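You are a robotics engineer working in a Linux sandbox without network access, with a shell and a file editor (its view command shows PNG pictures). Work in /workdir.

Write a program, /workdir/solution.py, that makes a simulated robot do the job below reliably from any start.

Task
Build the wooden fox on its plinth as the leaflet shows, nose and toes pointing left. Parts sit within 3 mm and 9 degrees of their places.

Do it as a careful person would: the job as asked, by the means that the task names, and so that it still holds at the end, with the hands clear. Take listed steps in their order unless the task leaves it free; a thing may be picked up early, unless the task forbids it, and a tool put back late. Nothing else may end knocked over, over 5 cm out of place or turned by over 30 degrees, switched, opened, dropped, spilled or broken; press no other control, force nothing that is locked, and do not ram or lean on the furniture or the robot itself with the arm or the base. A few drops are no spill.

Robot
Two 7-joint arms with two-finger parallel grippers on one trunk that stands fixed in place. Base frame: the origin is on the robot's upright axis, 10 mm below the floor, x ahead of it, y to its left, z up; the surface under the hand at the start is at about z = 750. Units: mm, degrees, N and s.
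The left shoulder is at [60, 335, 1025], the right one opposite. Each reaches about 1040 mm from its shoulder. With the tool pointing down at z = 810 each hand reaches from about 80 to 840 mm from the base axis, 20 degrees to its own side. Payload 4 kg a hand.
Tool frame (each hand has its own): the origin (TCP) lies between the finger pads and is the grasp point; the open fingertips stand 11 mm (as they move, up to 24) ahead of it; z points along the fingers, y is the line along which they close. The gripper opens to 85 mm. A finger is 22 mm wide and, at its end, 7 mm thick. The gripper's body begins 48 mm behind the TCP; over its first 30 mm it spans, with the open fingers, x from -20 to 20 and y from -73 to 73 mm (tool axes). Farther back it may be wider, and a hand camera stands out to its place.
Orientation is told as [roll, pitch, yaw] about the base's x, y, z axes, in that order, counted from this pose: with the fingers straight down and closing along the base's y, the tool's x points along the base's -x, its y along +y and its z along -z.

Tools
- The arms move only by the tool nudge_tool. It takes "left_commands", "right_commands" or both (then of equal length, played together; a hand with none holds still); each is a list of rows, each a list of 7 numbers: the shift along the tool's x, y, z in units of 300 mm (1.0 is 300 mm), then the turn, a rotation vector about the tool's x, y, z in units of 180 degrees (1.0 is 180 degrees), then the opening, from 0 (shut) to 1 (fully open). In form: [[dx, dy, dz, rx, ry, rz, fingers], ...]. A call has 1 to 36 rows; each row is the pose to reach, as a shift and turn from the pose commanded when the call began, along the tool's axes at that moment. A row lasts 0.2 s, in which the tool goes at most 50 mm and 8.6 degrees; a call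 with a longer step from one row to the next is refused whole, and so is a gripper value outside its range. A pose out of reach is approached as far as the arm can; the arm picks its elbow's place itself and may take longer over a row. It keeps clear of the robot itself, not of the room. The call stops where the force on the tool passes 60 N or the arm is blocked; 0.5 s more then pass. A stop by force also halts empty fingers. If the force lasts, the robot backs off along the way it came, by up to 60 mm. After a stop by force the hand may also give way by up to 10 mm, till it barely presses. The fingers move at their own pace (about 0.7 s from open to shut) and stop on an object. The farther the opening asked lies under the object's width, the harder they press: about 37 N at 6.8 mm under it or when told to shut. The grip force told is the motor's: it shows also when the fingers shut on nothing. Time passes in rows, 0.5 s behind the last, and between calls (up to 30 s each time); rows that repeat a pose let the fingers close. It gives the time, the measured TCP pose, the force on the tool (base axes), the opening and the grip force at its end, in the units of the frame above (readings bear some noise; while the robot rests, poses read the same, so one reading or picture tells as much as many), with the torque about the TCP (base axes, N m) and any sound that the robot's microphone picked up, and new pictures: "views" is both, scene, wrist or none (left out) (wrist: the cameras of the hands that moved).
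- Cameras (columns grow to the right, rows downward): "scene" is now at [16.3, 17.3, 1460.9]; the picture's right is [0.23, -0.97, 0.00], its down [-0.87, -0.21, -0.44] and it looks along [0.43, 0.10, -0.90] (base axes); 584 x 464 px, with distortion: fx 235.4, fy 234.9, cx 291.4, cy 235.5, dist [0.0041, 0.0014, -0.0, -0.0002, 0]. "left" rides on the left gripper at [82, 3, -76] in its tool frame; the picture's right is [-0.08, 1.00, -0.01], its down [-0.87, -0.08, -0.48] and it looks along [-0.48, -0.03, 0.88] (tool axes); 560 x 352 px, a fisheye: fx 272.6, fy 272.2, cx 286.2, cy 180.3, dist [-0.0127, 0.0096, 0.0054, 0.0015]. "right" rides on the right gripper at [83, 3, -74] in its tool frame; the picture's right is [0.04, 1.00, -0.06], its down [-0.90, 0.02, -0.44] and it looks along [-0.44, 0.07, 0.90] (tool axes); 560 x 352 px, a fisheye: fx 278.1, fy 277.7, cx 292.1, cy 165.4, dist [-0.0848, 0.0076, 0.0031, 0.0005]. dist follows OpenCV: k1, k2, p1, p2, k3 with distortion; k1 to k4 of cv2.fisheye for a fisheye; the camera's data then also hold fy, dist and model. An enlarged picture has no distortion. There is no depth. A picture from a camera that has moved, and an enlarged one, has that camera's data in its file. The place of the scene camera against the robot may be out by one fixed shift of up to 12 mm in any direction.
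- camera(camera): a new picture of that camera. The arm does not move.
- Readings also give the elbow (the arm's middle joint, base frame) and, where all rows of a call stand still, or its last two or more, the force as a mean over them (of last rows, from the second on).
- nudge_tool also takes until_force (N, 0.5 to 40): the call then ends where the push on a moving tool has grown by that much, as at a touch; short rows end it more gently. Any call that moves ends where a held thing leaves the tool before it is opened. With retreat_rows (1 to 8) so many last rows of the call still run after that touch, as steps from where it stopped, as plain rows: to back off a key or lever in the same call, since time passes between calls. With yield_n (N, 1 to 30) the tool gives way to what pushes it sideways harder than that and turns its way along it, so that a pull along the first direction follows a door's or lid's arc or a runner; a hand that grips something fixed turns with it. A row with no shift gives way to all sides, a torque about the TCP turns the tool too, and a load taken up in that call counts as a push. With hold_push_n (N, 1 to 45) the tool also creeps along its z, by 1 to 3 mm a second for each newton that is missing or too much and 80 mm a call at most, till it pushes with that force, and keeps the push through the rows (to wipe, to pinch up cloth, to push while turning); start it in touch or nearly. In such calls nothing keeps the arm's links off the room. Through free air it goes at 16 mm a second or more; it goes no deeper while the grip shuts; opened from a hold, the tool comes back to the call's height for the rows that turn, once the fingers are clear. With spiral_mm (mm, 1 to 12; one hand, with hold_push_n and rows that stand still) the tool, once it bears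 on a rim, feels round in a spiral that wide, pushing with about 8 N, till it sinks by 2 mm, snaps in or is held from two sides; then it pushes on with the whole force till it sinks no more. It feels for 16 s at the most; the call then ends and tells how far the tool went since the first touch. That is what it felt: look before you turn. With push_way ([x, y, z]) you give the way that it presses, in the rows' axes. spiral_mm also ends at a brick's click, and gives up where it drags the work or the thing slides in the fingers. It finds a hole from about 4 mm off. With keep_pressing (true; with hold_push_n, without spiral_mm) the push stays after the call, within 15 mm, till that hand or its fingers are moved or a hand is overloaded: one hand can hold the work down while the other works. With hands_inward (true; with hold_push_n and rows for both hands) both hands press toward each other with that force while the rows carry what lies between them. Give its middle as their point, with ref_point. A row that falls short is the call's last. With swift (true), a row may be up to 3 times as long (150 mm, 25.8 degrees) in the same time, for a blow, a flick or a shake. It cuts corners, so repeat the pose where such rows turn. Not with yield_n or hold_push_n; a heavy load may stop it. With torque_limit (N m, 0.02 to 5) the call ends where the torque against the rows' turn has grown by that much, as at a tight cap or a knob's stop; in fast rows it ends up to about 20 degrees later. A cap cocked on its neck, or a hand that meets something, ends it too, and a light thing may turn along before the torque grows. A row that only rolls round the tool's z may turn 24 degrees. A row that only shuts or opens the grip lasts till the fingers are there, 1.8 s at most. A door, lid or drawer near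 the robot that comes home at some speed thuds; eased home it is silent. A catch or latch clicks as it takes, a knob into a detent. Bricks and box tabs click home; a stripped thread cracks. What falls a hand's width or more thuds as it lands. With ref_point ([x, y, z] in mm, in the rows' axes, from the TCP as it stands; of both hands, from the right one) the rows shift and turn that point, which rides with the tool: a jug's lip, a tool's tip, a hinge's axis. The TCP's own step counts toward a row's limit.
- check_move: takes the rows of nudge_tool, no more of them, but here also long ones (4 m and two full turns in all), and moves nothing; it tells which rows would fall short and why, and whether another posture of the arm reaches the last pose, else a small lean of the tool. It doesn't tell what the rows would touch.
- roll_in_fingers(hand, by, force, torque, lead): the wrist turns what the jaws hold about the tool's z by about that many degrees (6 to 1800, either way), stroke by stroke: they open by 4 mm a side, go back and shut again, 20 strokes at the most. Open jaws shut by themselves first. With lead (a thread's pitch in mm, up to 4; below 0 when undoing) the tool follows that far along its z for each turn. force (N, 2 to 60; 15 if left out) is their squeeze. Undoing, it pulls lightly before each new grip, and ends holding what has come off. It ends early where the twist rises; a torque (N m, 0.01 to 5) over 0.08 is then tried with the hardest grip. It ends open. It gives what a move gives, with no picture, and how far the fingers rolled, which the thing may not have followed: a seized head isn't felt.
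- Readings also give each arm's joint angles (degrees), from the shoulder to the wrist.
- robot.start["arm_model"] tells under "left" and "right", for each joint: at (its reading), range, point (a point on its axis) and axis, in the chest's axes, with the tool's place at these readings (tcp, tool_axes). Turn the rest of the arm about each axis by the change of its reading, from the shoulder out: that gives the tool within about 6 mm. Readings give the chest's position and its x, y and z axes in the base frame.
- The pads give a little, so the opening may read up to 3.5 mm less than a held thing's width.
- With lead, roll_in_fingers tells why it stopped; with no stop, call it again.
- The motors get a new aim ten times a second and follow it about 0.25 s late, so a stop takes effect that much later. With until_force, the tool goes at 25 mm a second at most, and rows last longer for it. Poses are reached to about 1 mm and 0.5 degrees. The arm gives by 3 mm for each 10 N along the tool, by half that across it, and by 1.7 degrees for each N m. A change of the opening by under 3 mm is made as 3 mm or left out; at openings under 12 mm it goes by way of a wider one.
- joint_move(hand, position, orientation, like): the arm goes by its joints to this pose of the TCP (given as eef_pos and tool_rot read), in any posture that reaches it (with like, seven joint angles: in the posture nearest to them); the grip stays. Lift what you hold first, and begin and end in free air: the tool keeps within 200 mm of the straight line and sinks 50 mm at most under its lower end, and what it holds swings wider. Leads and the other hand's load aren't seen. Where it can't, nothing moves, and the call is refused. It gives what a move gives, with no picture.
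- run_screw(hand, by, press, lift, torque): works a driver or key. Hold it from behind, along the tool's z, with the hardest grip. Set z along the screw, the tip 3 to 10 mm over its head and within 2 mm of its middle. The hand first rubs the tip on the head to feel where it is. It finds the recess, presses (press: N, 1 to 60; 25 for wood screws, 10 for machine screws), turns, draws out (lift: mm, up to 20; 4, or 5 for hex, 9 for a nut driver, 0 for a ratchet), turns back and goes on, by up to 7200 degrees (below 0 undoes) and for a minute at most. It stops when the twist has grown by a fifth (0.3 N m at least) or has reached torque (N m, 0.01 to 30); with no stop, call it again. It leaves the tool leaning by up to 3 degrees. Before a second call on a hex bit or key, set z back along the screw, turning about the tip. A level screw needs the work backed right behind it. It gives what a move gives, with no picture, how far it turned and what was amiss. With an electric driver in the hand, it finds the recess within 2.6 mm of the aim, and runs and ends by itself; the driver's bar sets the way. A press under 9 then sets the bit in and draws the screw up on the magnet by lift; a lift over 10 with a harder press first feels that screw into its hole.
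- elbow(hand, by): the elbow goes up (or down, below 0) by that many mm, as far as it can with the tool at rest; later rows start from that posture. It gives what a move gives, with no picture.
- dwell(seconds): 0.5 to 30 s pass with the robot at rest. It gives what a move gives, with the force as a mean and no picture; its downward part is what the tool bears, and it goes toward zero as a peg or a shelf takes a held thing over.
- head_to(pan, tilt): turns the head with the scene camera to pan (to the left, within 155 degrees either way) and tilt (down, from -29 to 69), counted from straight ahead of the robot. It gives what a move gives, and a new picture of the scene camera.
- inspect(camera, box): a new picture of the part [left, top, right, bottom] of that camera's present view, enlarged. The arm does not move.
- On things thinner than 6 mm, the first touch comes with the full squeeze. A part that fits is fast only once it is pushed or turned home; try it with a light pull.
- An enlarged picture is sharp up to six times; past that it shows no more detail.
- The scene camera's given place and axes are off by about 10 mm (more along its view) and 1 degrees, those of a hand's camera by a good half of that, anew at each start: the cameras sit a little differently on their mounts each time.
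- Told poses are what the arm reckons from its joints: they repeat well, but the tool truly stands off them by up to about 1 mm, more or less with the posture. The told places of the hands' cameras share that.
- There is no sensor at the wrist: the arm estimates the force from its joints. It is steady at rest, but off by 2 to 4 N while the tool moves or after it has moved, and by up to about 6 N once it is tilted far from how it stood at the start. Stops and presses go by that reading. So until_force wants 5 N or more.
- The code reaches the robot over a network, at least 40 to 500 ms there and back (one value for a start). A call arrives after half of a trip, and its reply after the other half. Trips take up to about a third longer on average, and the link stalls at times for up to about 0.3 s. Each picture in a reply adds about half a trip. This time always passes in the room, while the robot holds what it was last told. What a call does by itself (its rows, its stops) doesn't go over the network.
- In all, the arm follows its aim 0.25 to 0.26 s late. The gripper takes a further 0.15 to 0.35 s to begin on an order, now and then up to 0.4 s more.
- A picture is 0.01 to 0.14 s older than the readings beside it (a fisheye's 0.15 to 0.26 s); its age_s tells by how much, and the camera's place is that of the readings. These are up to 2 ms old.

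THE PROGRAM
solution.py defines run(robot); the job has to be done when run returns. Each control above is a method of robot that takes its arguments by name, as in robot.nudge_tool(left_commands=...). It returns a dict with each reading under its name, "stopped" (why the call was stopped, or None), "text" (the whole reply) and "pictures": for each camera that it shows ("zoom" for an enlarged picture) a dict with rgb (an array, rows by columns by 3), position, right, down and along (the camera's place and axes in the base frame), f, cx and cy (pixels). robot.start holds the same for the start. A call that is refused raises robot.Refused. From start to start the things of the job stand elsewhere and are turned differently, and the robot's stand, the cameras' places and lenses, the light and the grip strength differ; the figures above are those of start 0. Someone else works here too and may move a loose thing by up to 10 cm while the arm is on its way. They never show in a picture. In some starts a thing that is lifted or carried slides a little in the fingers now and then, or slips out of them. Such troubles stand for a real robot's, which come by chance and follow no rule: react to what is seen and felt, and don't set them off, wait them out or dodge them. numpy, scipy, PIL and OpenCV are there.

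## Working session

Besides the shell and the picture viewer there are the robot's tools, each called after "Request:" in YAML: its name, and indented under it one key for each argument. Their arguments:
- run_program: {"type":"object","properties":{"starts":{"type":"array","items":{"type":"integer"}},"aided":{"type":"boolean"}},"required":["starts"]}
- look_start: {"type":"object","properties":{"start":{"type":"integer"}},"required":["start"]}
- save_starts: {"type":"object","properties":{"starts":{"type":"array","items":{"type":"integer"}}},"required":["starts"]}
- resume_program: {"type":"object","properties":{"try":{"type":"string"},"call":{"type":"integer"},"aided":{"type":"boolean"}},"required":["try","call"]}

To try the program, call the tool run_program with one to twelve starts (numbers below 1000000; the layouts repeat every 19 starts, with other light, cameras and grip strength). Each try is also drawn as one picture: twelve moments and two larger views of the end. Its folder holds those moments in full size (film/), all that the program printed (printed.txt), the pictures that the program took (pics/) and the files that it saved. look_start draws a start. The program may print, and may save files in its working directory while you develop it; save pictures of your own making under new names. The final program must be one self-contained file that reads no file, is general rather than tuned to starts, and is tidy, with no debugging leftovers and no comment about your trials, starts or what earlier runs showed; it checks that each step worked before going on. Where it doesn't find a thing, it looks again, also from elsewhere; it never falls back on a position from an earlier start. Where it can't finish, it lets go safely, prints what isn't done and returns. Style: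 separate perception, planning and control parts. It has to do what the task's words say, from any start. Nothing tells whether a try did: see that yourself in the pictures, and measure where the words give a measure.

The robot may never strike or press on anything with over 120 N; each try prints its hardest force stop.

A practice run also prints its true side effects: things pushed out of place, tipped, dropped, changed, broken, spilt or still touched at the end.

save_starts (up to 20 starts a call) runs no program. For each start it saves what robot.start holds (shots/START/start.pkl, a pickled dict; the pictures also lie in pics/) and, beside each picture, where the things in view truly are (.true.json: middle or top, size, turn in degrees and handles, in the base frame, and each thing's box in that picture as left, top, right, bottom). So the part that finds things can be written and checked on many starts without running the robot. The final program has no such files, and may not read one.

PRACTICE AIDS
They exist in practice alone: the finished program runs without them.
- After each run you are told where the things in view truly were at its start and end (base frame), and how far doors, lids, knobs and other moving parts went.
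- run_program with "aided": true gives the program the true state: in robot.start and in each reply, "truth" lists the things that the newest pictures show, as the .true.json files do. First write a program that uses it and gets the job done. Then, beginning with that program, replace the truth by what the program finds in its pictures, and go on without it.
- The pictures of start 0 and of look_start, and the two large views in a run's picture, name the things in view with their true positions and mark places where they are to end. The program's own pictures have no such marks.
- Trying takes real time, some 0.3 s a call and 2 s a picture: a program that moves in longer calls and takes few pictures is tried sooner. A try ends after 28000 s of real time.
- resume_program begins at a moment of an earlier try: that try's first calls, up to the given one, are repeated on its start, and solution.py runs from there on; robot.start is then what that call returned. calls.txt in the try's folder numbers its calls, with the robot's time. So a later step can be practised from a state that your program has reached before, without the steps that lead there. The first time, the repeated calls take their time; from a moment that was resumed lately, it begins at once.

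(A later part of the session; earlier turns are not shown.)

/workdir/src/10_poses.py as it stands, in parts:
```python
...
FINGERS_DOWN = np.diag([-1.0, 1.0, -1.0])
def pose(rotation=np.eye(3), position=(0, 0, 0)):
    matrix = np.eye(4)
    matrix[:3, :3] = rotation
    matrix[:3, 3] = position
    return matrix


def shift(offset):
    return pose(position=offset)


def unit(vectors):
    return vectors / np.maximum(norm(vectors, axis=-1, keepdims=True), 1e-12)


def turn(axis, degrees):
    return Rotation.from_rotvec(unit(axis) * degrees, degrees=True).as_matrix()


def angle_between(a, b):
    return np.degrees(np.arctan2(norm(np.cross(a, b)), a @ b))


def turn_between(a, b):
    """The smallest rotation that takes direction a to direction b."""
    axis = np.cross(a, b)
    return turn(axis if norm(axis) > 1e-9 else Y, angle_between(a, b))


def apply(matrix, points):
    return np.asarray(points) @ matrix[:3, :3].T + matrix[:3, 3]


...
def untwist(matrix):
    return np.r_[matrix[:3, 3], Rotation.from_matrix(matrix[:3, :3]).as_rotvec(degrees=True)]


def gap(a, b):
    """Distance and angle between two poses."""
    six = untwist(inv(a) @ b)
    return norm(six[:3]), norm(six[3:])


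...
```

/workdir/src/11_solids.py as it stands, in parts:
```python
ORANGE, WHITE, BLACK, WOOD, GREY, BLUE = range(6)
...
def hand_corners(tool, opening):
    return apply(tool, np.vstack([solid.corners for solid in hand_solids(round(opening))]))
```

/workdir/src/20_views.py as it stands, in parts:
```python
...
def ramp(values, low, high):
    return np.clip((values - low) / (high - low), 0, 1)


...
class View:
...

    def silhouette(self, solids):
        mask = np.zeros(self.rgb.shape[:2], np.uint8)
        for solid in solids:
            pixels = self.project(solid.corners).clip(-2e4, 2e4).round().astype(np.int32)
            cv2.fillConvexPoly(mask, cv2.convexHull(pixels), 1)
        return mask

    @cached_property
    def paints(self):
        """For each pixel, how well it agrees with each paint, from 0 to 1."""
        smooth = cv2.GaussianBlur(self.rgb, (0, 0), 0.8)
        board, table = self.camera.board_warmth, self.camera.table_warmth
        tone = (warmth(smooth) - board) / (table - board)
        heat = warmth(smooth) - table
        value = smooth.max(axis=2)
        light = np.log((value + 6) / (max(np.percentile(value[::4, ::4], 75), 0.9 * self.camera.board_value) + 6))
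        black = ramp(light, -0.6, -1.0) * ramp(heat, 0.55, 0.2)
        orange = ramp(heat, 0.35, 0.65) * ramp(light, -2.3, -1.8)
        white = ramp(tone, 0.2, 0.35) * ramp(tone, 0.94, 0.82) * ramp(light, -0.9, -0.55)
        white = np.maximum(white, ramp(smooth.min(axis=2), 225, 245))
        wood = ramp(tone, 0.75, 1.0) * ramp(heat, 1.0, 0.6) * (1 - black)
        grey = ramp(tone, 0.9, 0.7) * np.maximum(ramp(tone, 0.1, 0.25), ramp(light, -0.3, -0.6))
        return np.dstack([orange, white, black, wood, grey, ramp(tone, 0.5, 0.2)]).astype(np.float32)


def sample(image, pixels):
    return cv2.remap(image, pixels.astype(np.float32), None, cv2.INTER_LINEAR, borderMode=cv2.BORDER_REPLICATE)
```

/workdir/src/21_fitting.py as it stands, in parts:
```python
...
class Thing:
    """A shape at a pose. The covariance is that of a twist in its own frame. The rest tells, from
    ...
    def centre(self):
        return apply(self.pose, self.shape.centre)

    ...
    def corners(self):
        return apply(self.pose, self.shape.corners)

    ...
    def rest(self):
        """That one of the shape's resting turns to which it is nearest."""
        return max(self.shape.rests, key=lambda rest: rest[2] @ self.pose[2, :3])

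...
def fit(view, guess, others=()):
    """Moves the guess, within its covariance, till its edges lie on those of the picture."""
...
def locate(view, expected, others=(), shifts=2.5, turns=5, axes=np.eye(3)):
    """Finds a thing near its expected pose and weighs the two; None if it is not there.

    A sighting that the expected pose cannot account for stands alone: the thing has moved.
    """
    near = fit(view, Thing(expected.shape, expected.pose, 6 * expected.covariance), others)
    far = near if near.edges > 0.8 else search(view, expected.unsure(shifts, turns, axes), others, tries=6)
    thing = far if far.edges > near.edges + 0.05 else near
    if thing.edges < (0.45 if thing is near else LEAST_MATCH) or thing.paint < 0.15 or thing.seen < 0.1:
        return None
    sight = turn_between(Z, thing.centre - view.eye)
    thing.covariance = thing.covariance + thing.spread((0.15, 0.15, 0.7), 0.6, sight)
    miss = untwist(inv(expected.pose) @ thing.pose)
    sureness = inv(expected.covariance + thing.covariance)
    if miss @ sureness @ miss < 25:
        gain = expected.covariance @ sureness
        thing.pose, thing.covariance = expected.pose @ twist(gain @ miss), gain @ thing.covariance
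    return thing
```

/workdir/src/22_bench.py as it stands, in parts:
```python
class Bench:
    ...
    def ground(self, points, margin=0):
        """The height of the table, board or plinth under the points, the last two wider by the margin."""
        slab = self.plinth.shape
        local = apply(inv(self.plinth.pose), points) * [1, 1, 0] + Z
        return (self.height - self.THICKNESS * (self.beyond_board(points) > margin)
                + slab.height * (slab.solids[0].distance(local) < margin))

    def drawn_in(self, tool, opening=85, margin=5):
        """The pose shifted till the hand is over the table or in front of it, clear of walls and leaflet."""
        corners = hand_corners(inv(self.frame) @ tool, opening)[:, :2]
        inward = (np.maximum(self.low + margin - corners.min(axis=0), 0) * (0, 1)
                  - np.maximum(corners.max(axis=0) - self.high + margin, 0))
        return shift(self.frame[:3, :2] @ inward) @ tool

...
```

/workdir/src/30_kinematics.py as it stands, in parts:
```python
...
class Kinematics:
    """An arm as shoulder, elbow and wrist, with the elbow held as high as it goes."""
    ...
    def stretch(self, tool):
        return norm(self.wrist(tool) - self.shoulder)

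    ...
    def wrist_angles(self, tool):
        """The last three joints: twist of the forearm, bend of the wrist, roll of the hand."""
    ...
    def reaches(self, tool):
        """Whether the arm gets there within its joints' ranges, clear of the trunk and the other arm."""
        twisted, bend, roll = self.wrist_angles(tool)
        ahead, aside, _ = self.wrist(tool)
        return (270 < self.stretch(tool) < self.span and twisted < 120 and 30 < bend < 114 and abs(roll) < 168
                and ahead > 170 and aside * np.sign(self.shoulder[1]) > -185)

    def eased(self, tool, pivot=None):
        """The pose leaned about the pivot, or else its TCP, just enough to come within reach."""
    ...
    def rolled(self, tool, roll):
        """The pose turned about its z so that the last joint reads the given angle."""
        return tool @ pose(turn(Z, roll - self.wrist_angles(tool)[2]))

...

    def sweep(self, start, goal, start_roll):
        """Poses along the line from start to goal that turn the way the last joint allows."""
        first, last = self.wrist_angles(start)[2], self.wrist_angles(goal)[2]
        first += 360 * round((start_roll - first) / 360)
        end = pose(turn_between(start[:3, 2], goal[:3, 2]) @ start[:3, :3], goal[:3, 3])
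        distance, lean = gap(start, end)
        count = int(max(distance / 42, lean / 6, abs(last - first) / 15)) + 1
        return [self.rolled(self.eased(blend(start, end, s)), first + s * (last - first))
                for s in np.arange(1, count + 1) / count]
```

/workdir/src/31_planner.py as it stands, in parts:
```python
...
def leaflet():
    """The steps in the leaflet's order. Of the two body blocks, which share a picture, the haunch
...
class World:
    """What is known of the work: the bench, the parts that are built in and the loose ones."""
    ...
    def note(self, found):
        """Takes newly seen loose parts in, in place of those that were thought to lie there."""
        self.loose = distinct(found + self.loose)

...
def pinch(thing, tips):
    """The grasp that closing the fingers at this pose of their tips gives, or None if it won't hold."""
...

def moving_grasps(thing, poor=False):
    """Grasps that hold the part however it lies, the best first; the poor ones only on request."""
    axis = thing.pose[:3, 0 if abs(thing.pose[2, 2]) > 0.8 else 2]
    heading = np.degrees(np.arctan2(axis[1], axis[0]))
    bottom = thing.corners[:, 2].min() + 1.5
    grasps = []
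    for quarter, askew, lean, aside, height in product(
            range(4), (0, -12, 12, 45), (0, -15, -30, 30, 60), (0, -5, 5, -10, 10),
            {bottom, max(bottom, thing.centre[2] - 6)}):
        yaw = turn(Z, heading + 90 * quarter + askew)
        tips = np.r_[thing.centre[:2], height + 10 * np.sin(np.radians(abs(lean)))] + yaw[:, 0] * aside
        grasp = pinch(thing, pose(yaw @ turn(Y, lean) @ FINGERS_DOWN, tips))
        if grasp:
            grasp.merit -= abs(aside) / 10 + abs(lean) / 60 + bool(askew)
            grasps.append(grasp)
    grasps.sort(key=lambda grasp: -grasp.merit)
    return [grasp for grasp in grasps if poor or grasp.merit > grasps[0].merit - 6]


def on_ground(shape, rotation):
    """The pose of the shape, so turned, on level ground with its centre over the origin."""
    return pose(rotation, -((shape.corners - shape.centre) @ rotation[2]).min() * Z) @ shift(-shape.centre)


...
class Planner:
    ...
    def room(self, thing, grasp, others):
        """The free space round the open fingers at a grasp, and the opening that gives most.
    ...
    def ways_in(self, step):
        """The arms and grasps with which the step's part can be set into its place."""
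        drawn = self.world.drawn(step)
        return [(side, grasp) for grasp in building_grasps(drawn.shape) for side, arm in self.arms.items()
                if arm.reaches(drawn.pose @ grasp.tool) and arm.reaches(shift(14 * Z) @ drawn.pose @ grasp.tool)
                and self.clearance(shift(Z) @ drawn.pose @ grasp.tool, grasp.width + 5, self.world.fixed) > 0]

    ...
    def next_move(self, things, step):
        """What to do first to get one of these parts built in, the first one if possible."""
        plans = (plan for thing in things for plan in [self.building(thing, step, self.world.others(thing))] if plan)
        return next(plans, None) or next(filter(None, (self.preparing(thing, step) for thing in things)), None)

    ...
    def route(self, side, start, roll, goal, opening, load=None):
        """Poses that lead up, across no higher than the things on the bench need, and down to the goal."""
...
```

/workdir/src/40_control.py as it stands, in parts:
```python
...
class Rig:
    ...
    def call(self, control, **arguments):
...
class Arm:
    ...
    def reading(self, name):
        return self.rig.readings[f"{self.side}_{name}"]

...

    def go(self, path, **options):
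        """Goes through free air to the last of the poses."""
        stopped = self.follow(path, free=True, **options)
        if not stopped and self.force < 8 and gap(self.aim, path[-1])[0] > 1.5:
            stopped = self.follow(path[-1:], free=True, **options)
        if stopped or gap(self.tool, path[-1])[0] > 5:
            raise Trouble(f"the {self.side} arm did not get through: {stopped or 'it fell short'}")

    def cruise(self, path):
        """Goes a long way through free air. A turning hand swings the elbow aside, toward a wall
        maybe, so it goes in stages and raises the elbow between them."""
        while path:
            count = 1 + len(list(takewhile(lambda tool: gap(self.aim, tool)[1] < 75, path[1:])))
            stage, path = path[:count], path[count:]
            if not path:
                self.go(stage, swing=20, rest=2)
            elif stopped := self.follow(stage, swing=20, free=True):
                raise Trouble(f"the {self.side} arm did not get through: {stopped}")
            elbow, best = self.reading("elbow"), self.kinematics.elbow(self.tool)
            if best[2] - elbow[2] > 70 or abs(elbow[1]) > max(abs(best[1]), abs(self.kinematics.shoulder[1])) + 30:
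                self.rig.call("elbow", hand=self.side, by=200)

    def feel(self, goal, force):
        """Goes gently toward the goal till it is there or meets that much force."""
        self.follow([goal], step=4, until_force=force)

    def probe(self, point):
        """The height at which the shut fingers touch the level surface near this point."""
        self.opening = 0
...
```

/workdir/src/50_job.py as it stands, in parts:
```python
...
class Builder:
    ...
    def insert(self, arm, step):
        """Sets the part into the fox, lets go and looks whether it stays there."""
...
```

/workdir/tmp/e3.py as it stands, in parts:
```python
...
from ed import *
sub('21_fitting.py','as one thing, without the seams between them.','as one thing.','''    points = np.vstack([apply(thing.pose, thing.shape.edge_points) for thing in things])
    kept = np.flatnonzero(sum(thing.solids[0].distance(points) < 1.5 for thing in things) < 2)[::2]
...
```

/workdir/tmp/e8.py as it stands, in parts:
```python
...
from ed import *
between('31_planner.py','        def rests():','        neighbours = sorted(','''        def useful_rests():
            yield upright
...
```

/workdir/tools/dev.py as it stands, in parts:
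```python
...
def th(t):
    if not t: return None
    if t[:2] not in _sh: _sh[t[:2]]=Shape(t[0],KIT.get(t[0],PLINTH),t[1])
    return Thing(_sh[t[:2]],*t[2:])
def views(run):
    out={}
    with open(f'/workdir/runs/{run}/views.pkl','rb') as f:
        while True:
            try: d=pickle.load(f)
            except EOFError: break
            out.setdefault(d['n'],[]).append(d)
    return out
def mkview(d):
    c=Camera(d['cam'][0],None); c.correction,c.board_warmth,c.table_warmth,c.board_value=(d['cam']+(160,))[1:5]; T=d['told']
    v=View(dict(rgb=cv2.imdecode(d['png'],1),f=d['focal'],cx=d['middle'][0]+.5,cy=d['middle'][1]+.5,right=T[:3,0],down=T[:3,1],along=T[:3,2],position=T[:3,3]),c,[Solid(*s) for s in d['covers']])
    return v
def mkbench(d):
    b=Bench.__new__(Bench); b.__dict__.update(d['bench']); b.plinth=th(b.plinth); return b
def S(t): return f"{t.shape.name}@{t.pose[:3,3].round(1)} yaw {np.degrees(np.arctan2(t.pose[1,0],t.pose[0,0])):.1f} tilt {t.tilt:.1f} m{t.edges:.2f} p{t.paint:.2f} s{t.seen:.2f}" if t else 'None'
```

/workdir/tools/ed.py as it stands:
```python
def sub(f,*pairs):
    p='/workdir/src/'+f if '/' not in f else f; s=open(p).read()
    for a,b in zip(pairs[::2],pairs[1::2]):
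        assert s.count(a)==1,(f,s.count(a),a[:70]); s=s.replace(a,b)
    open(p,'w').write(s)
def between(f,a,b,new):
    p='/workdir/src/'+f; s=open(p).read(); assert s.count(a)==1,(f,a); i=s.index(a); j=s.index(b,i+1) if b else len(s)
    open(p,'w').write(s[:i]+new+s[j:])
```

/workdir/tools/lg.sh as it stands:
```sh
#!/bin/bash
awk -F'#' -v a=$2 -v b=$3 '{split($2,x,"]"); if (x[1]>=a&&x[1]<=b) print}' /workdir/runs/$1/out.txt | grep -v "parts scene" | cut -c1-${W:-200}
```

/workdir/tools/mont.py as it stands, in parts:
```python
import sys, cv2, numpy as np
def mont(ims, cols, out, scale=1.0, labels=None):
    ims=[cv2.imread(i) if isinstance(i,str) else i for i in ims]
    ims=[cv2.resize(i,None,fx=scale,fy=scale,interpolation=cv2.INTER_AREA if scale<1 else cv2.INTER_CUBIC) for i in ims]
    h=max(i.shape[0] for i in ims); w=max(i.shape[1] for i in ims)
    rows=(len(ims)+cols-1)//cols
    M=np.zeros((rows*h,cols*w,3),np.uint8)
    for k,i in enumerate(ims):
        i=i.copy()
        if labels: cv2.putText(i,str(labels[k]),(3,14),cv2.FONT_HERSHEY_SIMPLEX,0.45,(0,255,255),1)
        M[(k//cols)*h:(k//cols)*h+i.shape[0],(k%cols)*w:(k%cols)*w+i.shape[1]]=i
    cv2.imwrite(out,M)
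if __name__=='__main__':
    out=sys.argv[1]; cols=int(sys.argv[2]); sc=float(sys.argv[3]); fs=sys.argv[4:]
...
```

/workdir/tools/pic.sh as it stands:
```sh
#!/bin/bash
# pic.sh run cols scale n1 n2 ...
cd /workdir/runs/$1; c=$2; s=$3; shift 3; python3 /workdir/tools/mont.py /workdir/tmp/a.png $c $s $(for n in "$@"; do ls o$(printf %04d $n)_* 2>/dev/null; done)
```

```bash
cd /workdir && W=330 tools/lg.sh 018_start18 122 136; echo; W=260 tools/lg.sh 018_start18 462 600 | grep -v "elbow"
```

```text
[198 227 #122]  fingers 0 16.4 34.7 F [0.4, -0.5, 0.9]
[205 239 #127]  locate paw@[ 505.3 -150.9 776. ] yaw -119.8 tilt 38.6 m0.71 p0.99 s1.00 miss [ 0.04 -0.23 -0.05 0.05 -0.16 -0.02]
[208 243 #128]  feel [ 0.33 -0.19 0.58] F [0.4, -0.1, 4.4] q [ -12 65 1 128 -112 72 -168]
[210 245 #129]  fingers 30.4 30.4 0.1 F [0.7, 0.4, 2.4]
[211 246 #130] STEP paw (80, -18)
[211 246 #130]  plan ('left', 'paw@[ 506. -151.2 750.3] yaw -119.8 tilt 38.5 m0.00 p0.00 s0.00', ([ 8., -0., 25., 59., -0., 170.]), (16.3), 30, ([ 507., -143., 740., 0., 0., 180.]))
[214 248 #131]  stopped: stopped in row 4 (right hand): the arm was blocked (upper arm on something outside); the commanded pose is now the measured one
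[214 248 #131]  FOLLOW right stopped in row 4 (right hand): the arm was blocked (upper ar [ 5.39 48.76 -115.87] [ 483.5 -189.6 910.6] [ -60 59 -58 133 -102 19 -174] [-0.9, -0.4, 1.3] 
[214 248 #131] TROUBLE the right arm did not get through: stopped in row 4 (right hand): the arm was blocked (upper arm on something outside); the commanded pose is now the measured one

[719 825 #462]  locate tail@[627.4 -73.5 837. ] yaw -84.6 tilt 0.4 m0.95 p0.99 s0.92 miss [-0.41 0.43 -0.05 -0.02 -0.17 0.07]
[719 825 #462]  BUILT tail [-1.27 1.16 -0.61 0.11 0.42 0.04]
[719 825 #462]  plan ('right', 'tip@[ 656.7 -348.9 739.8] yaw -4.3 tilt 0.1 m0.78 p0.98 s1.00', ([ 1., 0., 23., 0., 0., 180.]), (32.4), 46, None)
[724 828 #465]  parts right tip@[ 656.9 -348.9 740.6] yaw -4.4 tilt 0.2 m0.78 p0.95 s1.00
[724 829 #465]  plan ('right', 'tip@[ 656.9 -348.9 740.6] yaw -4.4 tilt 0.2 m0.78 p0.95 s1.00', ([ 1., 0., 23., 0., 0., 180.]), (32.4), 46, None)
[728 831 #468]  locate tip@[ 657. -348.8 740.6] yaw -4.2 tilt 0.2 m0.71 p0.85 s1.00 miss [ 0.1 0.07 -0.01 0.01 -0.09 0.19]
[732 833 #469]  feel [-0.13 -0.02 0.38] F [-0.1, -0.5, 1.6] q [ -7 56 -10 72 10 53 -9]
[734 838 #470]  fingers 27.4 32.0 21.0 F [-0.9, -0.4, 3.9]
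[739 847 #473]  locate plinth@[618.3 17.7 740.2] yaw -84.6 tilt 0.1 m0.46 p0.94 s0.65 miss [-1.34 0.6 0.35 0.02 0.1 0.01]
[739 847 #473]  locate None miss None
[739 849 #474]  locate None miss None
[739 850 #475]  locate None miss None
[739 850 #475] TROUBLE the tip does not lie in the fingers as it should
[739 850 #475] STEP tip (100, 0)
[748 859 #480]  locate tip@[ 656.8 -348.2 765.6] yaw -4.3 tilt 0.5 m0.74 p0.41 s1.00 miss [ 0.03 0.32 0.15 -0.02 -0.18 0. ]
[751 862 #481]  feel [-0.34 0.12 1.66] F [-0.4, 1.0, 5.3] q [ -7 56 -11 72 11 53 -10]
[752 866 #482]  fingers 46.0 45.6 0.1 F [0.4, 0.1, 2.7]
[753 868 #483] REVIEW
[757 872 #485]  locate plinth@[618.3 16.9 740. ] yaw -84.6 tilt 0.0 m0.60 p0.93 s1.00 miss [-0.53 0.56 0.15 0.02 0.02 -0.02]
[757 873 #485]  locate None miss None
[762 877 #487]  locate back@[622.6 -25.5 837.6] yaw -84.6 tilt 0.2 m0.71 p1.00 s1.00 miss [-0.21 -0.07 0.15 0.03 0.06 -0.03]
[762 877 #487]  BUILT back [-0.62 0.86 0.02 0.16 0.13 0.05]
[765 879 #489]  locate ear@[629.9 33.3 890.3] yaw -84.6 tilt 0.7 m0.79 p0.97 s1.00 miss [-0.42 0.09 0.08 0.13 0.05 0.13]
[765 879 #489]  BUILT ear [-0.44 0.42 -0.28 0.65 0.1 0.03]
[767 881 #491]  locate ear@[603.2 30.8 890.5] yaw -84.9 tilt 0.4 m0.74 p0.97 s1.00 miss [-0.14 -0.29 0.06 -0.05 0.15 0. ]
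[767 881 #491]  BUILT ear [-0.44 0.07 -0.09 0.3 0.24 -0.29]
[770 883 #493]  locate tail@[627.4 -73.7 837. ] yaw -84.6 tilt 0.3 m0.86 p0.99 s0.93 miss [ 0.13 -0.08 -0.02 0.01 -0.13 0.01]
[770 883 #493]  BUILT tail [-1.14 1.07 -0.63 0.12 0.29 0.05]
[770 883 #493]  plan ('right', 'tip@[ 656.7 -348.8 740.8] yaw -4.3 tilt 0.5 m0.00 p0.00 s0.00', ([ 1., 0., 23., 0., 0., 180.]), (32.4), 46, None)
[776 887 #496]  parts right tip@[ 656.7 -348.5 740.4] yaw -4.5 tilt 0.2 m0.76 p0.95 s1.00
[776 887 #496]  plan ('right', 'tip@[ 656.7 -348.5 740.4] yaw -4.5 tilt 0.2 m0.76 p0.95 s1.00', ([ 1., 0., 23., 0., 0., 180.]), (32.4), 46, None)
[780 890 #499]  locate tip@[ 656.8 -348.4 740.5] yaw -4.3 tilt 0.3 m0.71 p0.86 s1.00 miss [ 0.09 0.06 0.11 0.03 -0.14 0.12]
[783 892 #500]  feel [-0.3 -0.26 0.24] F [-0.2, 0.3, 1.8] q [ -7 56 -10 71 11 53 -10]
[785 897 #501]  fingers 27.4 32.4 20.1 F [0.1, 0.3, 3.3]
[790 906 #504]  locate None miss None
[790 906 #504]  locate None miss None
[790 908 #505]  locate None miss None
[790 909 #506]  locate tip@[623. -39. 891.7] yaw -84.9 tilt 11.7 m0.60 p0.19 s1.00 miss [ -5.71 0.18 -11.76 0.11 -11.68 -0.31]
[798 916 #510]  feel [ 0.43 0.19 -0.93] F [-0.5, 1.2, 2.6] q [ 18 47 3 62 -14 70 -95]
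[798 917 #511]  locate tip@[627.5 -78.5 880.3] yaw -84.1 tilt 11.3 m0.58 p0.31 s0.90 miss [-4.94 0.06 4.62 0.01 11.43 0.29]
[801 923 #514]  locate plinth@[618.4 17. 740.4] yaw -84.6 tilt 0.0 m0.52 p0.87 s0.66 miss [-0.59 0.62 0.5 0.01 0.05 0.03]
[801 923 #514]  locate tail@[627.8 -74.3 836.8] yaw -84.7 tilt 0.1 m0.76 p0.98 s0.96 miss [ 0.64 0.37 -0.17 -0.06 -0.3 -0.16]
[801 925 #515]  locate tail@[627.8 -74.1 836.9] yaw -84.6 tilt 0.2 m0.83 p0.98 s0.96 miss [ 0.46 0.44 -0.08 -0.01 -0.07 -0.08]
[801 926 #516]  locate tip@[624.9 -61.9 899.2] yaw -85.0 tilt 12.4 m0.60 p0.22 s1.00 miss [ 5.63 -0.2 -4.43 -0.22 -12.59 -0.37]
[808 931 #519]  feel [ 0.4 -0.06 -0.31] F [-0.3, 0.2, 0.6] q [ 17 46 3 64 -16 68 -94]
[808 932 #520]  locate tip@[628.9 -84.2 876.9] yaw -84.7 tilt 0.7 m0.55 p0.31 s0.96 miss [-0.01 -0.14 0.58 -0. -0.56 -0.03]
[810 936 #521]  sound ['heard: thud']
[810 936 #521]  fingers 39.4 39.6 0.0 F [-0.2, 0.2, 0.6]
[811 938 #523]  locate None miss None
[814 940 #525]  locate None miss None
[817 943 #527]  locate None miss None
[817 943 #527] TROUBLE the tip is not seen in its place
[817 943 #527] STEP tip (100, 0)
[817 943 #527] REVIEW
[821 947 #529]  locate plinth@[618.3 17. 739.6] yaw -84.7 tilt 0.0 m0.53 p0.92 s0.94 miss [-0.59 0.57 -0.31 0.02 0.03 -0.06]
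[821 948 #529]  locate None miss None
[826 952 #531]  locate None miss None
[829 954 #533]  locate back@[622.7 -26. 837.7] yaw -84.6 tilt 0.1 m0.77 p1.00 s1.00 miss [ 0.53 0.02 0.07 -0.1 -0.05 0.01]
[829 954 #533]  BUILT back [-0.1 0.89 0.09 0.06 0.08 0.06]
[832 957 #535]  locate ear@[630.2 32.6 890.3] yaw -84.7 tilt 0.3 m0.77 p0.97 s1.00 miss [ 0.73 0.19 -0.05 -0.36 -0.21 -0.08]
[832 957 #535]  BUILT ear [ 0.29 0.61 -0.33 0.29 -0.1 -0.05]
[835 959 #537]  locate ear@[603.9 30.3 890.4] yaw -84.8 tilt 0.2 m0.82 p0.97 s1.00 miss [ 0.52 0.62 -0.11 -0.12 -0.41 0.14]
[835 959 #537]  BUILT ear [ 0.08 0.69 -0.2 0.17 -0.17 -0.16]
[837 961 #539]  locate tail@[627.7 -73.8 837. ] yaw -84.6 tilt 0.6 m0.98 p1.00 s0.52 miss [-0.23 -0.14 0.06 0.04 0.32 0.02]
[837 961 #539]  BUILT tail [-0.92 1.38 -0.66 0.15 0.54 -0.01]
[837 962 #539]  plan ('right', 'tip@[628.9 -84.2 876.9] yaw -84.7 tilt 0.7 m0.00 p0.00 s0.00', ([ 1., 0., 23., 0., 0., 0.]), (32.4), 46, None)
[845 967 #543]  parts right 
[845 969 #543]  plan ('left', 'tip@[874.7 93.4 768.3] yaw -139.4 tilt 143.3 m0.52 p0.99 s1.00', ([ 0., -0., -11., 59., -164., 7.]), (36.5), 50, ([485., 10., 756., 114., -58., 22.]))
[866 982 #553]  parts left 
[873 999 #565] SURVEY 2 ['tip', 'tip']
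[873 999 #565]  plan ('right', 'tip@[ 642. -143.4 756. ] yaw -85.2 tilt 129.9 m0.86 p0.89 s1.00', ([ 24., 0., 8., 0., 100., -0.]), (32.3), 46, ([482., 1., 748., 47., -8., 154.]))
[886 1003 #568]  parts right tip@[ 642.5 -143.8 756.3] yaw -85.0 tilt 130.0 m0.85 p0.86 s1.00
[886 1004 #568]  plan ('right', 'tip@[ 642.5 -143.8 756.3] yaw -85.0 tilt 130.0 m0.85 p0.86 s1.00', ([ 22., 0., 10., -0., 100., 0.]), (32.0), 46, ([482., 1., 748., 47., -8., 154.]))
[890 1007 #570]  locate tip@[ 642.6 -144.1 756.6] yaw -84.9 tilt 130.1 m0.82 p0.78 s1.00 miss [ 0.39 -0.09 0.07 -0.03 -0.08 -0.06]
[893 1008 #571]  feel [0.65 0.11 0.05] F [0.1, -0.4, 1.6] q [ 14 61 26 72 -58 68 -52]
[894 1011 #572]  fingers 0 32.0 34.6 F [0.3, -0.2, 1.2]
[900 1017 #574]  FOLLOW right None [ 6.42 -6.94 -0.02] [576.1 -99.1 937.3] [ 71 62 98 108 -89 78 -175] [-0.7, 0.7, 2.0] 
[901 1019 #576]  FOLLOW right None [ 18.98 -18.47 -0.12] [576.2 -98.4 937.2] [ 72 58 95 108 -87 73 -176] [-0.7, -1.3, 1.3] 
[903 1021 #578]  FOLLOW right None [ 31.54 -30.69 -0.12] [576.3 -98.4 937.2] [ 72 57 93 108 -86 71 -176] [-0.8, -0.2, 1.6] 
[905 1023 #580]  FOLLOW right None [ 43.5 -43.12 0.26] [575.8 -98.6 937.3] [ 71 60 96 108 -88 76 -175] [-0.6, -0.2, 1.4] 
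[907 1025 #582]  FOLLOW right None [ 54.96 -53.74 29.86] [574.8 -97. 937.6] [ 72 57 94 108 -86 72 -175] [-0.5, -0.8, 1.7] 
[909 1027 #584]  FOLLOW right None [ 67.42 -66.17 97.03] [574.8 -97.2 937.5] [ 72 59 95 109 -88 73 -175] [-1.0, -0.4, 1.3] 
[911 1029 #586]  FOLLOW right None [ 79.78 -78.39 97.34] [574.7 -97.2 936.4] [ 72 58 94 109 -88 72 -175] [-0.6, -0.3, 3.2] 
[913 1031 #588]  FOLLOW right None [ 91.24 -89.52 99.37] [573.7 -96.1 936.5] [ 72 58 95 109 -88 73 -176] [-0.2, -0.8, 2.2] 
[915 1033 #590]  FOLLOW right None [ 102.6 -100.74 102.03] [572.6 -95.1 936.6] [ 73 55 92 110 -87 68 -175] [0.1, -0.4, 1.2] 
[917 1035 #592]  FOLLOW right None [101.8 -99.64 101.23] [571.8 -94. 935.8] [ 73 56 93 111 -88 70 -176] [-0.1, -0.8, 1.2] 
[919 1037 #594]  FOLLOW right None [100.7 -99.04 141.07] [570.7 -93.4 934.5] [ 73 52 88 112 -87 63 -175] [0.4, 0.1, 1.3] 
[920 1038 #595]  FOLLOW right None [ 98.8 -97.44 138.37] [568.8 -91.8 931.8] [ 73 50 86 114 -89 60 -175] [-0.9, -0.1, 1.4] 
[920 1038 #595] TROUBLE the right arm did not get through: it fell short
[920 1038 #595] STEP tip (100, 0)
[925 1044 #597]  FOLLOW right None [-1.24 -0.37 -1.6 ] [ 643.2 -165.7 791. ] [ 1 57 -1 72 -35 59 -66] [-0.3, 0.5, 0.3] 
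[926 1046 #599]  locate tip@[ 643. -144.5 782.4] yaw -84.4 tilt 129.8 m0.70 p0.48 s0.99 miss [ 0.87 -0.36 -0.41 -0.23 0.18 -0.03]
[928 1049 #600]  feel [0.32 0.35 1.19] F [-0.4, -0.2, 4.8] q [ 0 59 -2 72 -36 56 -64]
```

```bash
cd /workdir && tools/pic.sh 018_start18 4 0.55 468 475 480 506 511 516 520 568
```

```text
(no output)
```

View /workdir/tmp/a.png

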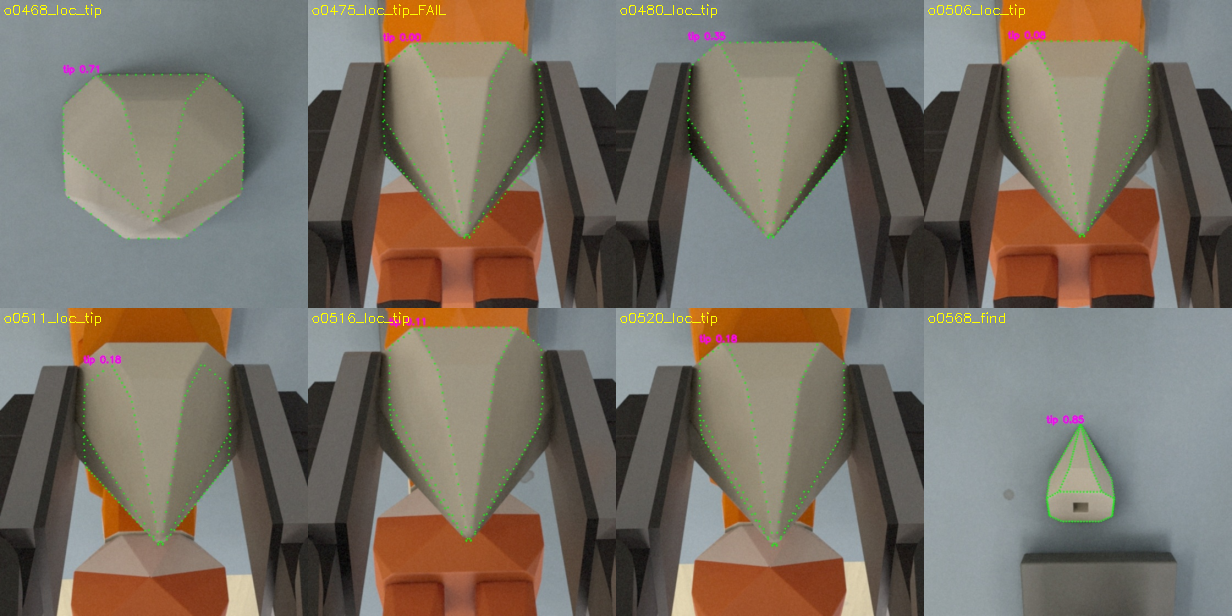

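```bash
cd /workdir && grep -h " elbow right" runs/018_start{11,6,13,15,16}/out.txt runs/017*/out.txt | sed 's/.*elbow right//; s/[][,>]//g; s/ - / /' | python3 -c "
import sys,numpy as np
a=np.array([[float(x) for x in l.split()] for l in sys.stdin]); d=a[:,1]-a[:,4]
print(len(a),np.sort(a[:,1])[:12],np.sort(d)[:12].round())"; W=200 tools/lg.sh 018_start18 572 577; W=250 tools/lg.sh 018_start18 116 133 | grep -v locate
cat > tmp/t7.py <<'E'
import sys; sys.path.insert(0,'tools')
from dev import *
def setup(run,n,start):
    d=views(run)[n][0]; b=mkbench(d); w=World(b); w.loose=[th(x) for x in d['hints']]; found=[th(x) for x in d['result']]; w.note(found)
    steps=leaflet(); w.built=dict(zip(steps,[th(x) for x in d['built']]))
    st=pickle.load(open(f'shots/{start}/start.pkl','rb'))
    return w,Planner(w,{s:Kinematics(st,s) for s in ('left','right')}),found,steps[len(w.built)]
if __name__=='__main__':
    w,pl,found,step=setup('018_start18',568,18); p=pl.next_move(found,step); a=pl.arms[p.side]
    s=p.thing.pose@p.grasp.tool; g=shift(25*Z)@p.place@p.grasp.tool
    for t in pl.route(p.side,s,-52,g,40,Thing(p.thing.shape,inv(p.grasp.tool)))[::2]: print(t[:3,3].round(),t[:3,2],np.round(a.wrist_angles(t)))
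    w,pl,found,step=setup('018_start13',284,13); t=found[0]; b=w.bench
    print(b.half,b.high,b.low,apply(inv(b.frame),t.centre))
    for side,g in pl.ways_in(step)[:12]:
        T=t.pose@g.tool; a=pl.arms[side]; c=hand_corners(T,g.width+14)
        print(side,a.reaches(T),round(a.stretch(T)-a.span),pl.room(t,g,[])[0],(c[:,2]-b.ground(c,1)).min().round(1),gap(b.drawn_in(T,g.width+14),T)[0].round())
E
python3 tmp/t7.py
```

```text
107 [-522.1 -511.  -496.  -487.  -485.1 -480.  -477.1 -476.9 -471.1 -469.1
 -466.1 -464. ] [-159. -135. -133. -127. -122. -121. -118. -103. -100.  -98.  -93.  -90.]
[894 1011 #572]  fingers 0 32.0 34.6 F [0.3, -0.2, 1.2]
[900 1017 #574]  FOLLOW right None [ 6.42 -6.94 -0.02] [576.1 -99.1 937.3] [ 71 62 98 108 -89 78 -175] [-0.7, 0.7, 2.0] 
[901 1018 #575]  elbow right [193.0, 18.9, 1219.1] -> [185.9, 8.8, 1240.0]
[901 1019 #576]  FOLLOW right None [ 18.98 -18.47 -0.12] [576.2 -98.4 937.2] [ 72 58 95 108 -87 73 -176] [-0.7, -1.3, 1.3] 
[902 1020 #577]  elbow right [185.9, 8.8, 1240.0] -> [184.1, 3.0, 1249.9]
[190 222 #118]  parts right paw@[ 487.2 -451.1 749.4] yaw -88.7 tilt 119.4 m0.84 p0.99 s1.00
[190 222 #118]  plan ('right', 'paw@[ 487.2 -451.1 749.4] yaw -88.7 tilt 119.4 m0.84 p0.99 s1.00', ([ 16., -0., 13., 0., 104., -0.]), (16.3), 30, ([ 506., -151., 751., -40., -23., -115.]))
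[196 226 #121]  feel [-0.19 0.04 -0.64] F [0.9, -1.0, 1.0] q [-14 48 21 100 -38 50 -30]
[198 227 #122]  fingers 0 16.4 34.7 F [0.4, -0.5, 0.9]
[208 243 #128]  feel [ 0.33 -0.19 0.58] F [0.4, -0.1, 4.4] q [ -12 65 1 128 -112 72 -168]
[210 245 #129]  fingers 30.4 30.4 0.1 F [0.7, 0.4, 2.4]
[211 246 #130] STEP paw (80, -18)
[211 246 #130]  plan ('left', 'paw@[ 506. -151.2 750.3] yaw -119.8 tilt 38.5 m0.00 p0.00 s0.00', ([ 8., -0., 25., 59., -0., 170.]), (16.3), 30, ([ 507., -143., 740., 0., 0., 180.]))
[214 248 #131]  stopped: stopped in row 4 (right hand): the arm was blocked (upper arm on something outside); the commanded pose is now the measured one
[214 248 #131]  FOLLOW right stopped in row 4 (right hand): the arm was blocked (upper ar [ 5.39 48.76 -115.87] [ 483.5 -189.6 910.6] [ -60 59 -58 133 -102 19 -174] [-0.9, -0.4, 1.3] 
[214 248 #131] TROUBLE the right arm did not get through: stopped in row 4 (right hand): the arm was blocked (upper arm on something outside); the commanded pose is now the measured one
[ 644. -165.  925.] [-0.04  0.5  -0.87] [31. 73. 76.]
[ 632. -153.  926.] [ 0.05  0.46 -0.89] [31. 63. 85.]
[ 607. -129.  926.] [ 0.22  0.36 -0.91] [ 27.  43. 109.]
[ 582. -104.  936.] [ 0.39  0.25 -0.89] [ 12.  26. 170.]
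[558. -80. 937.] [ 0.54  0.12 -0.84] [36. 19. 12.]
[533. -56. 937.] [ 0.66 -0.   -0.75] [73. 30. 78.]
[508. -31. 840.] [ 0.77 -0.13 -0.63] [ 94.  46. 132.]
[483.  -7. 837.] [ 0.84 -0.25 -0.49] [ 84.  61. 150.]
[471.   5. 835.] [ 0.86 -0.31 -0.41] [ 80.  68. 158.]
[169.67 386.37] [317.67 653.37] [-201.67 -653.37] [174.24 186.06   7.46]
left False 41 -10.0 2.4 25.0
right False 187 -10.0 2.4 25.0
left False 41 -10.0 2.4 25.0
right False 187 -10.0 2.4 25.0
left False 43 -10.0 1.5 29.0
right False 195 -10.0 1.5 29.0
left False 38 -10.0 3.4 22.0
right False 179 -10.0 3.4 22.0
left False 43 -10.0 1.5 29.0
right False 195 -10.0 1.5 29.0
left False 38 -10.0 3.4 22.0
right False 179 -10.0 3.4 22.0
```

```bash
cd /workdir && python3 tools/mont.py tmp/a.png 2 1 runs/018_start13/o0284_find.jpg $(ls runs/018_start13/pics/*scene* | grep png | sed -n 2p)
```

```text
(no output)
```

View /workdir/tmp/a.png

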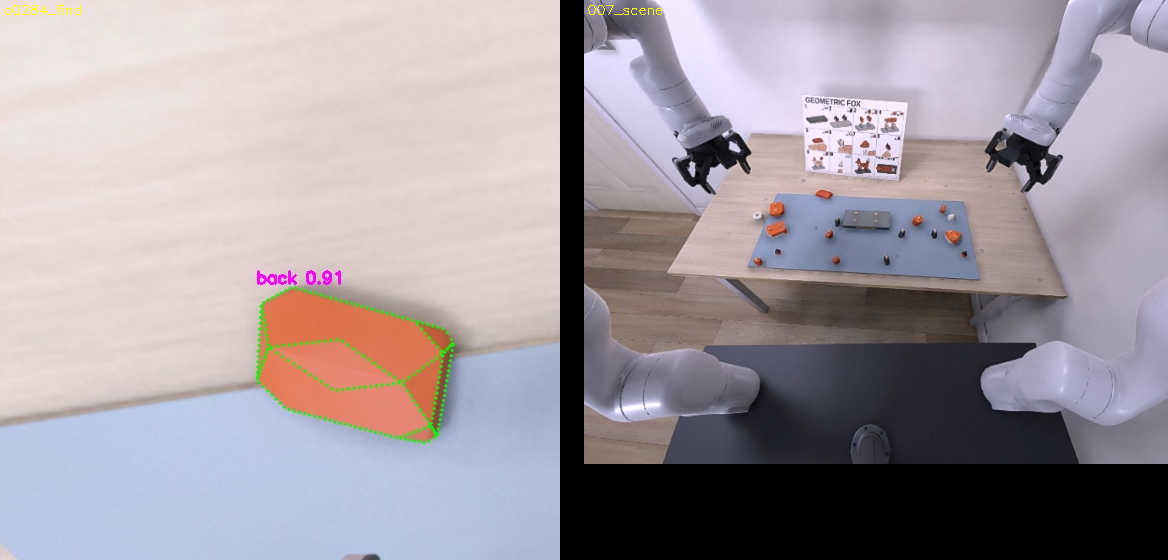

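```bash
cd /workdir && cat > tmp/e9.py <<'E'
import sys; sys.path.insert(0,'tools')
from ed import *
between('31_planner.py','def moving_grasps(','def on_ground(','''def level_grasps(thing):
    """Grasps whose fingers close along a level line, however the part lies."""
    axis = thing.pose[:3, 0 if abs(thing.pose[2, 2]) > 0.8 else 2]
    heading = np.degrees(np.arctan2(axis[1], axis[0]))
    bottom = thing.corners[:, 2].min() + 1.5
    for quarter, askew, lean, aside, height in product(
            range(4), (0, -12, 12, 45), (0, -15, 15, -30, 30, 60), (0, -5, 5, -10, 10),
            {bottom, max(bottom, thing.centre[2] - 6)}):
        yaw = turn(Z, heading + 90 * quarter + askew)
        tips = np.r_[thing.centre[:2], height + 10 * np.sin(np.radians(abs(lean)))] + yaw[:, 0] * aside
        grasp = pinch(thing, pose(yaw @ turn(Y, lean) @ FINGERS_DOWN, tips))
        if grasp:
            grasp.merit -= abs(aside) / 10 + abs(lean) / 60 + bool(askew)
            yield grasp


def moving_grasps(thing, poor=False):
    """Grasps for moving the part, the best first; the poor ones only on request.
    If it leans on something, there are also those that lean with it."""
    grasps = list(level_grasps(thing))
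    if angle_between(thing.rest[2], thing.pose[2, :3]) > 3:
        grasps += level_grasps(Thing(thing.shape, pose(thing.rest)))
    grasps.sort(key=lambda grasp: -grasp.merit)
    return [grasp for grasp in grasps if poor or grasp.merit > grasps[0].merit - 6]


''')
between('30_kinematics.py','    def sweep(',None,'''    def sweep(self, start, goal, start_roll):
        """Poses along the line from start to goal that turn the way the last joint allows.
        A wide swing of the hand goes by way of pointing down, where the wrist is well bent."""
        first, last = self.wrist_angles(start)[2], self.wrist_angles(goal)[2]
        first += 360 * round((start_roll - first) / 360)
        before, after = start[:3, 2], goal[:3, 2]
        midway = -Z if angle_between(before, after) > 40 else unit(before + after)
        lean = 2 * max(angle_between(before, midway), angle_between(after, midway))
        count = int(max(gap(start, goal)[0] / 42, lean / 6, abs(last - first) / 15)) + 1
        path = []
        for share in np.arange(1, count + 1) / count:
            pointing = midway + ramp(share, 0.5, 0) * (before - midway) + ramp(share, 0.5, 1) * (after - midway)
            tool = pose(turn_between(before, pointing) @ start[:3, :3], (start + share * (goal - start))[:3, 3])
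            path.append(self.rolled(self.eased(tool), first + share * (last - first)))
        return path
''')
between('40_control.py','    def cruise(','    def feel(','''    def cruise(self, path):
        """Goes a long way through free air. A turning hand swings the elbow aside, toward a wall
        maybe, so it goes in stages and raises the elbow between them."""
        def near(tool):
            return gap(self.aim, tool)[1] + angle_between(self.aim[:3, 2], tool[:3, 2]) < 50

        self.raise_elbow()
        while path:
            count = 1 + len(list(takewhile(near, path[1:])))
            stage, path = path[:count], path[count:]
            self.go(stage, tolerance=20 if path else 1.5, swing=20, rest=0 if path else 2)
            self.raise_elbow()

    def raise_elbow(self):
        elbow, best = self.reading("elbow"), self.kinematics.elbow(self.tool)
        outward = (elbow[1] - best[1]) * np.sign(self.kinematics.shoulder[1])
        if not -110 < outward < 35:
            self.rig.call("elbow", hand=self.side, by=200)

''')
sub('40_control.py','def go(self, path, **options):','def go(self, path, tolerance=1.5, **options):','gap(self.aim, path[-1])[0] > 1.5:','gap(self.aim, path[-1])[0] > tolerance:','gap(self.tool, path[-1])[0] > 5:','gap(self.tool, path[-1])[0] > tolerance + 3.5:')
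sub('20_views.py','''

def sample(''','''
    @cached_property
    def lenient(self):
        """The view for things that are known to be there: warm or dim light does not rule white out."""
        view = copy(self)
        view.paints = self.paints.copy()
        view.paints[..., WHITE] = np.maximum(self.paints[..., WHITE], 1 - self.paints @ [1, 0, 0.5, 0, 0, 1])
        return view


def sample(''')
sub('21_fitting.py','''    near = fit(view, Thing(expected.shape, expected.pose, 6 *''','''    view = view.lenient
    near = fit(view, Thing(expected.shape, expected.pose, 6 *''')
E
python3 tmp/e9.py; cat >> tmp/t7.py <<'E'
    p=pl.next_move(found,step); print(p and (p.side,p.grasp.width,p.grasp.merit,p.opening,untwist(p.grasp.tool@pose(FINGERS_DOWN)),p.place[:3,3]))
E
python3 tmp/t7.py | grep -v False; grep -h " elbow " runs/018_start{11,6,13,15,16}/out.txt | head -0
cat > tmp/t8.py <<'E'
import sys; sys.path.insert(0,'tools')
from dev import *
def job(run):
    out=[]
    for n,ds in views(run).items():
        for d in ds:
            if d['kind']=='locate' and d['guess'][0] in sys.argv[1].split(','):
                if run=='018_start18' and n>600: continue
                g=th(d['guess']); old=th(d['result']); a,k=d['args']
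                r=locate(mkview(d),g,[th(x) for x in d['others']],*a,**k)
                out.append((old and old.edges,r and r.edges,(old is None)!=(r is None) or (r and gap(old.pose,r.pose)[0]>0.6) or (r and r.edges<0.6),f"{run} {n} {'hand' if len(a)==3 else ''} {S(old)} -> {r and (untwist(inv(g.pose)@r.pose).round(1),S(r)[-17:])}"))
    return out
from multiprocessing import Pool
res=sum(Pool(2).map(job,sys.argv[2:]),[])
print('\n'.join(r[3] for r in res if r[2])); print(np.percentile([r[:2] for r in res if r[0] and r[1]],[5,25,50],axis=0))
E
OMP_NUM_THREADS=1 OPENBLAS_NUM_THREADS=1 python3 tmp/t8.py tip,neck,chest,head 018_start18 018_start16 018_start15 018_start6 018_start11 017_start0
```

```text
[ 644. -165.  925.] [-0.04  0.5  -0.87] [31. 73. 76.]
[ 637. -158.  926.] [-0.04  0.46 -0.89] [29. 71. 80.]
[ 622. -143.  927.] [-0.03  0.38 -0.93] [24. 69. 87.]
[ 607. -128.  928.] [-0.02  0.29 -0.96] [18. 67. 94.]
[ 592. -113.  929.] [-0.02  0.2  -0.98] [ 12.  67. 100.]
[576. -98. 931.] [-0.01  0.11 -0.99] [  7.  67. 106.]
[561. -84. 933.] [-0.    0.02 -1.  ] [  1.  69. 112.]
[546. -69. 934.] [ 0.12 -0.04 -0.99] [  7.  62. 116.]
[531. -54. 921.] [ 0.3  -0.11 -0.95] [ 21.  50. 115.]
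[516. -39. 921.] [ 0.49 -0.18 -0.85] [ 42.  47. 114.]
[501. -24. 841.] [ 0.66 -0.24 -0.72] [ 70.  46. 136.]
[486. -10. 838.] [ 0.78 -0.28 -0.56] [ 78.  58. 148.]
[471.   5. 834.] [ 0.86 -0.31 -0.41] [ 80.  68. 158.]
[471.   5. 794.] [ 0.86 -0.31 -0.41] [ 82.  67. 162.]
[169.67 386.37] [317.67 653.37] [-201.67 -653.37] [174.24 186.06   7.46]
('left', np.float64(64.97488758521075), np.float64(3.3883766180953048), np.float64(78.97488758521075), array([  0.  ,   4.38,  20.45, -11.77,  11.77,  89.44]), array([670.81, 193.62, 751.85]))
018_start18 475 hand None -> (array([ 0.2,  0.3, -0.1, -0. , -0.3,  0. ]), 'm0.73 p0.93 s1.00')
018_start18 506 hand tip@[623.  -39.  891.7] yaw -84.9 tilt 11.7 m0.60 p0.19 s1.00 -> (array([ 0.2,  0.3, -0.3, -0. , -0.2, -0.1]), 'm0.73 p0.93 s1.00')
018_start18 511 hand tip@[627.5 -78.5 880.3] yaw -84.1 tilt 11.3 m0.58 p0.31 s0.90 -> (array([ 8.4,  0.4, 10.4, -0.2, 11.2, -0.1]), 'm0.73 p0.95 s1.00')
018_start18 516 hand tip@[624.9 -61.9 899.2] yaw -85.0 tilt 12.4 m0.60 p0.22 s1.00 -> (array([12.1,  0.3,  8. , -0.1,  0.1, -0.5]), 'm0.72 p0.94 s1.00')
018_start18 520 hand tip@[628.9 -84.2 876.9] yaw -84.7 tilt 0.7 m0.55 p0.31 s0.96 -> (array([ 0.5, -0.1,  0.7,  0. , -2. , -0. ]), 'm0.54 p1.00 s1.00')
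[[0.7  0.72]
 [0.79 0.8 ]
 [0.83 0.84]]
```

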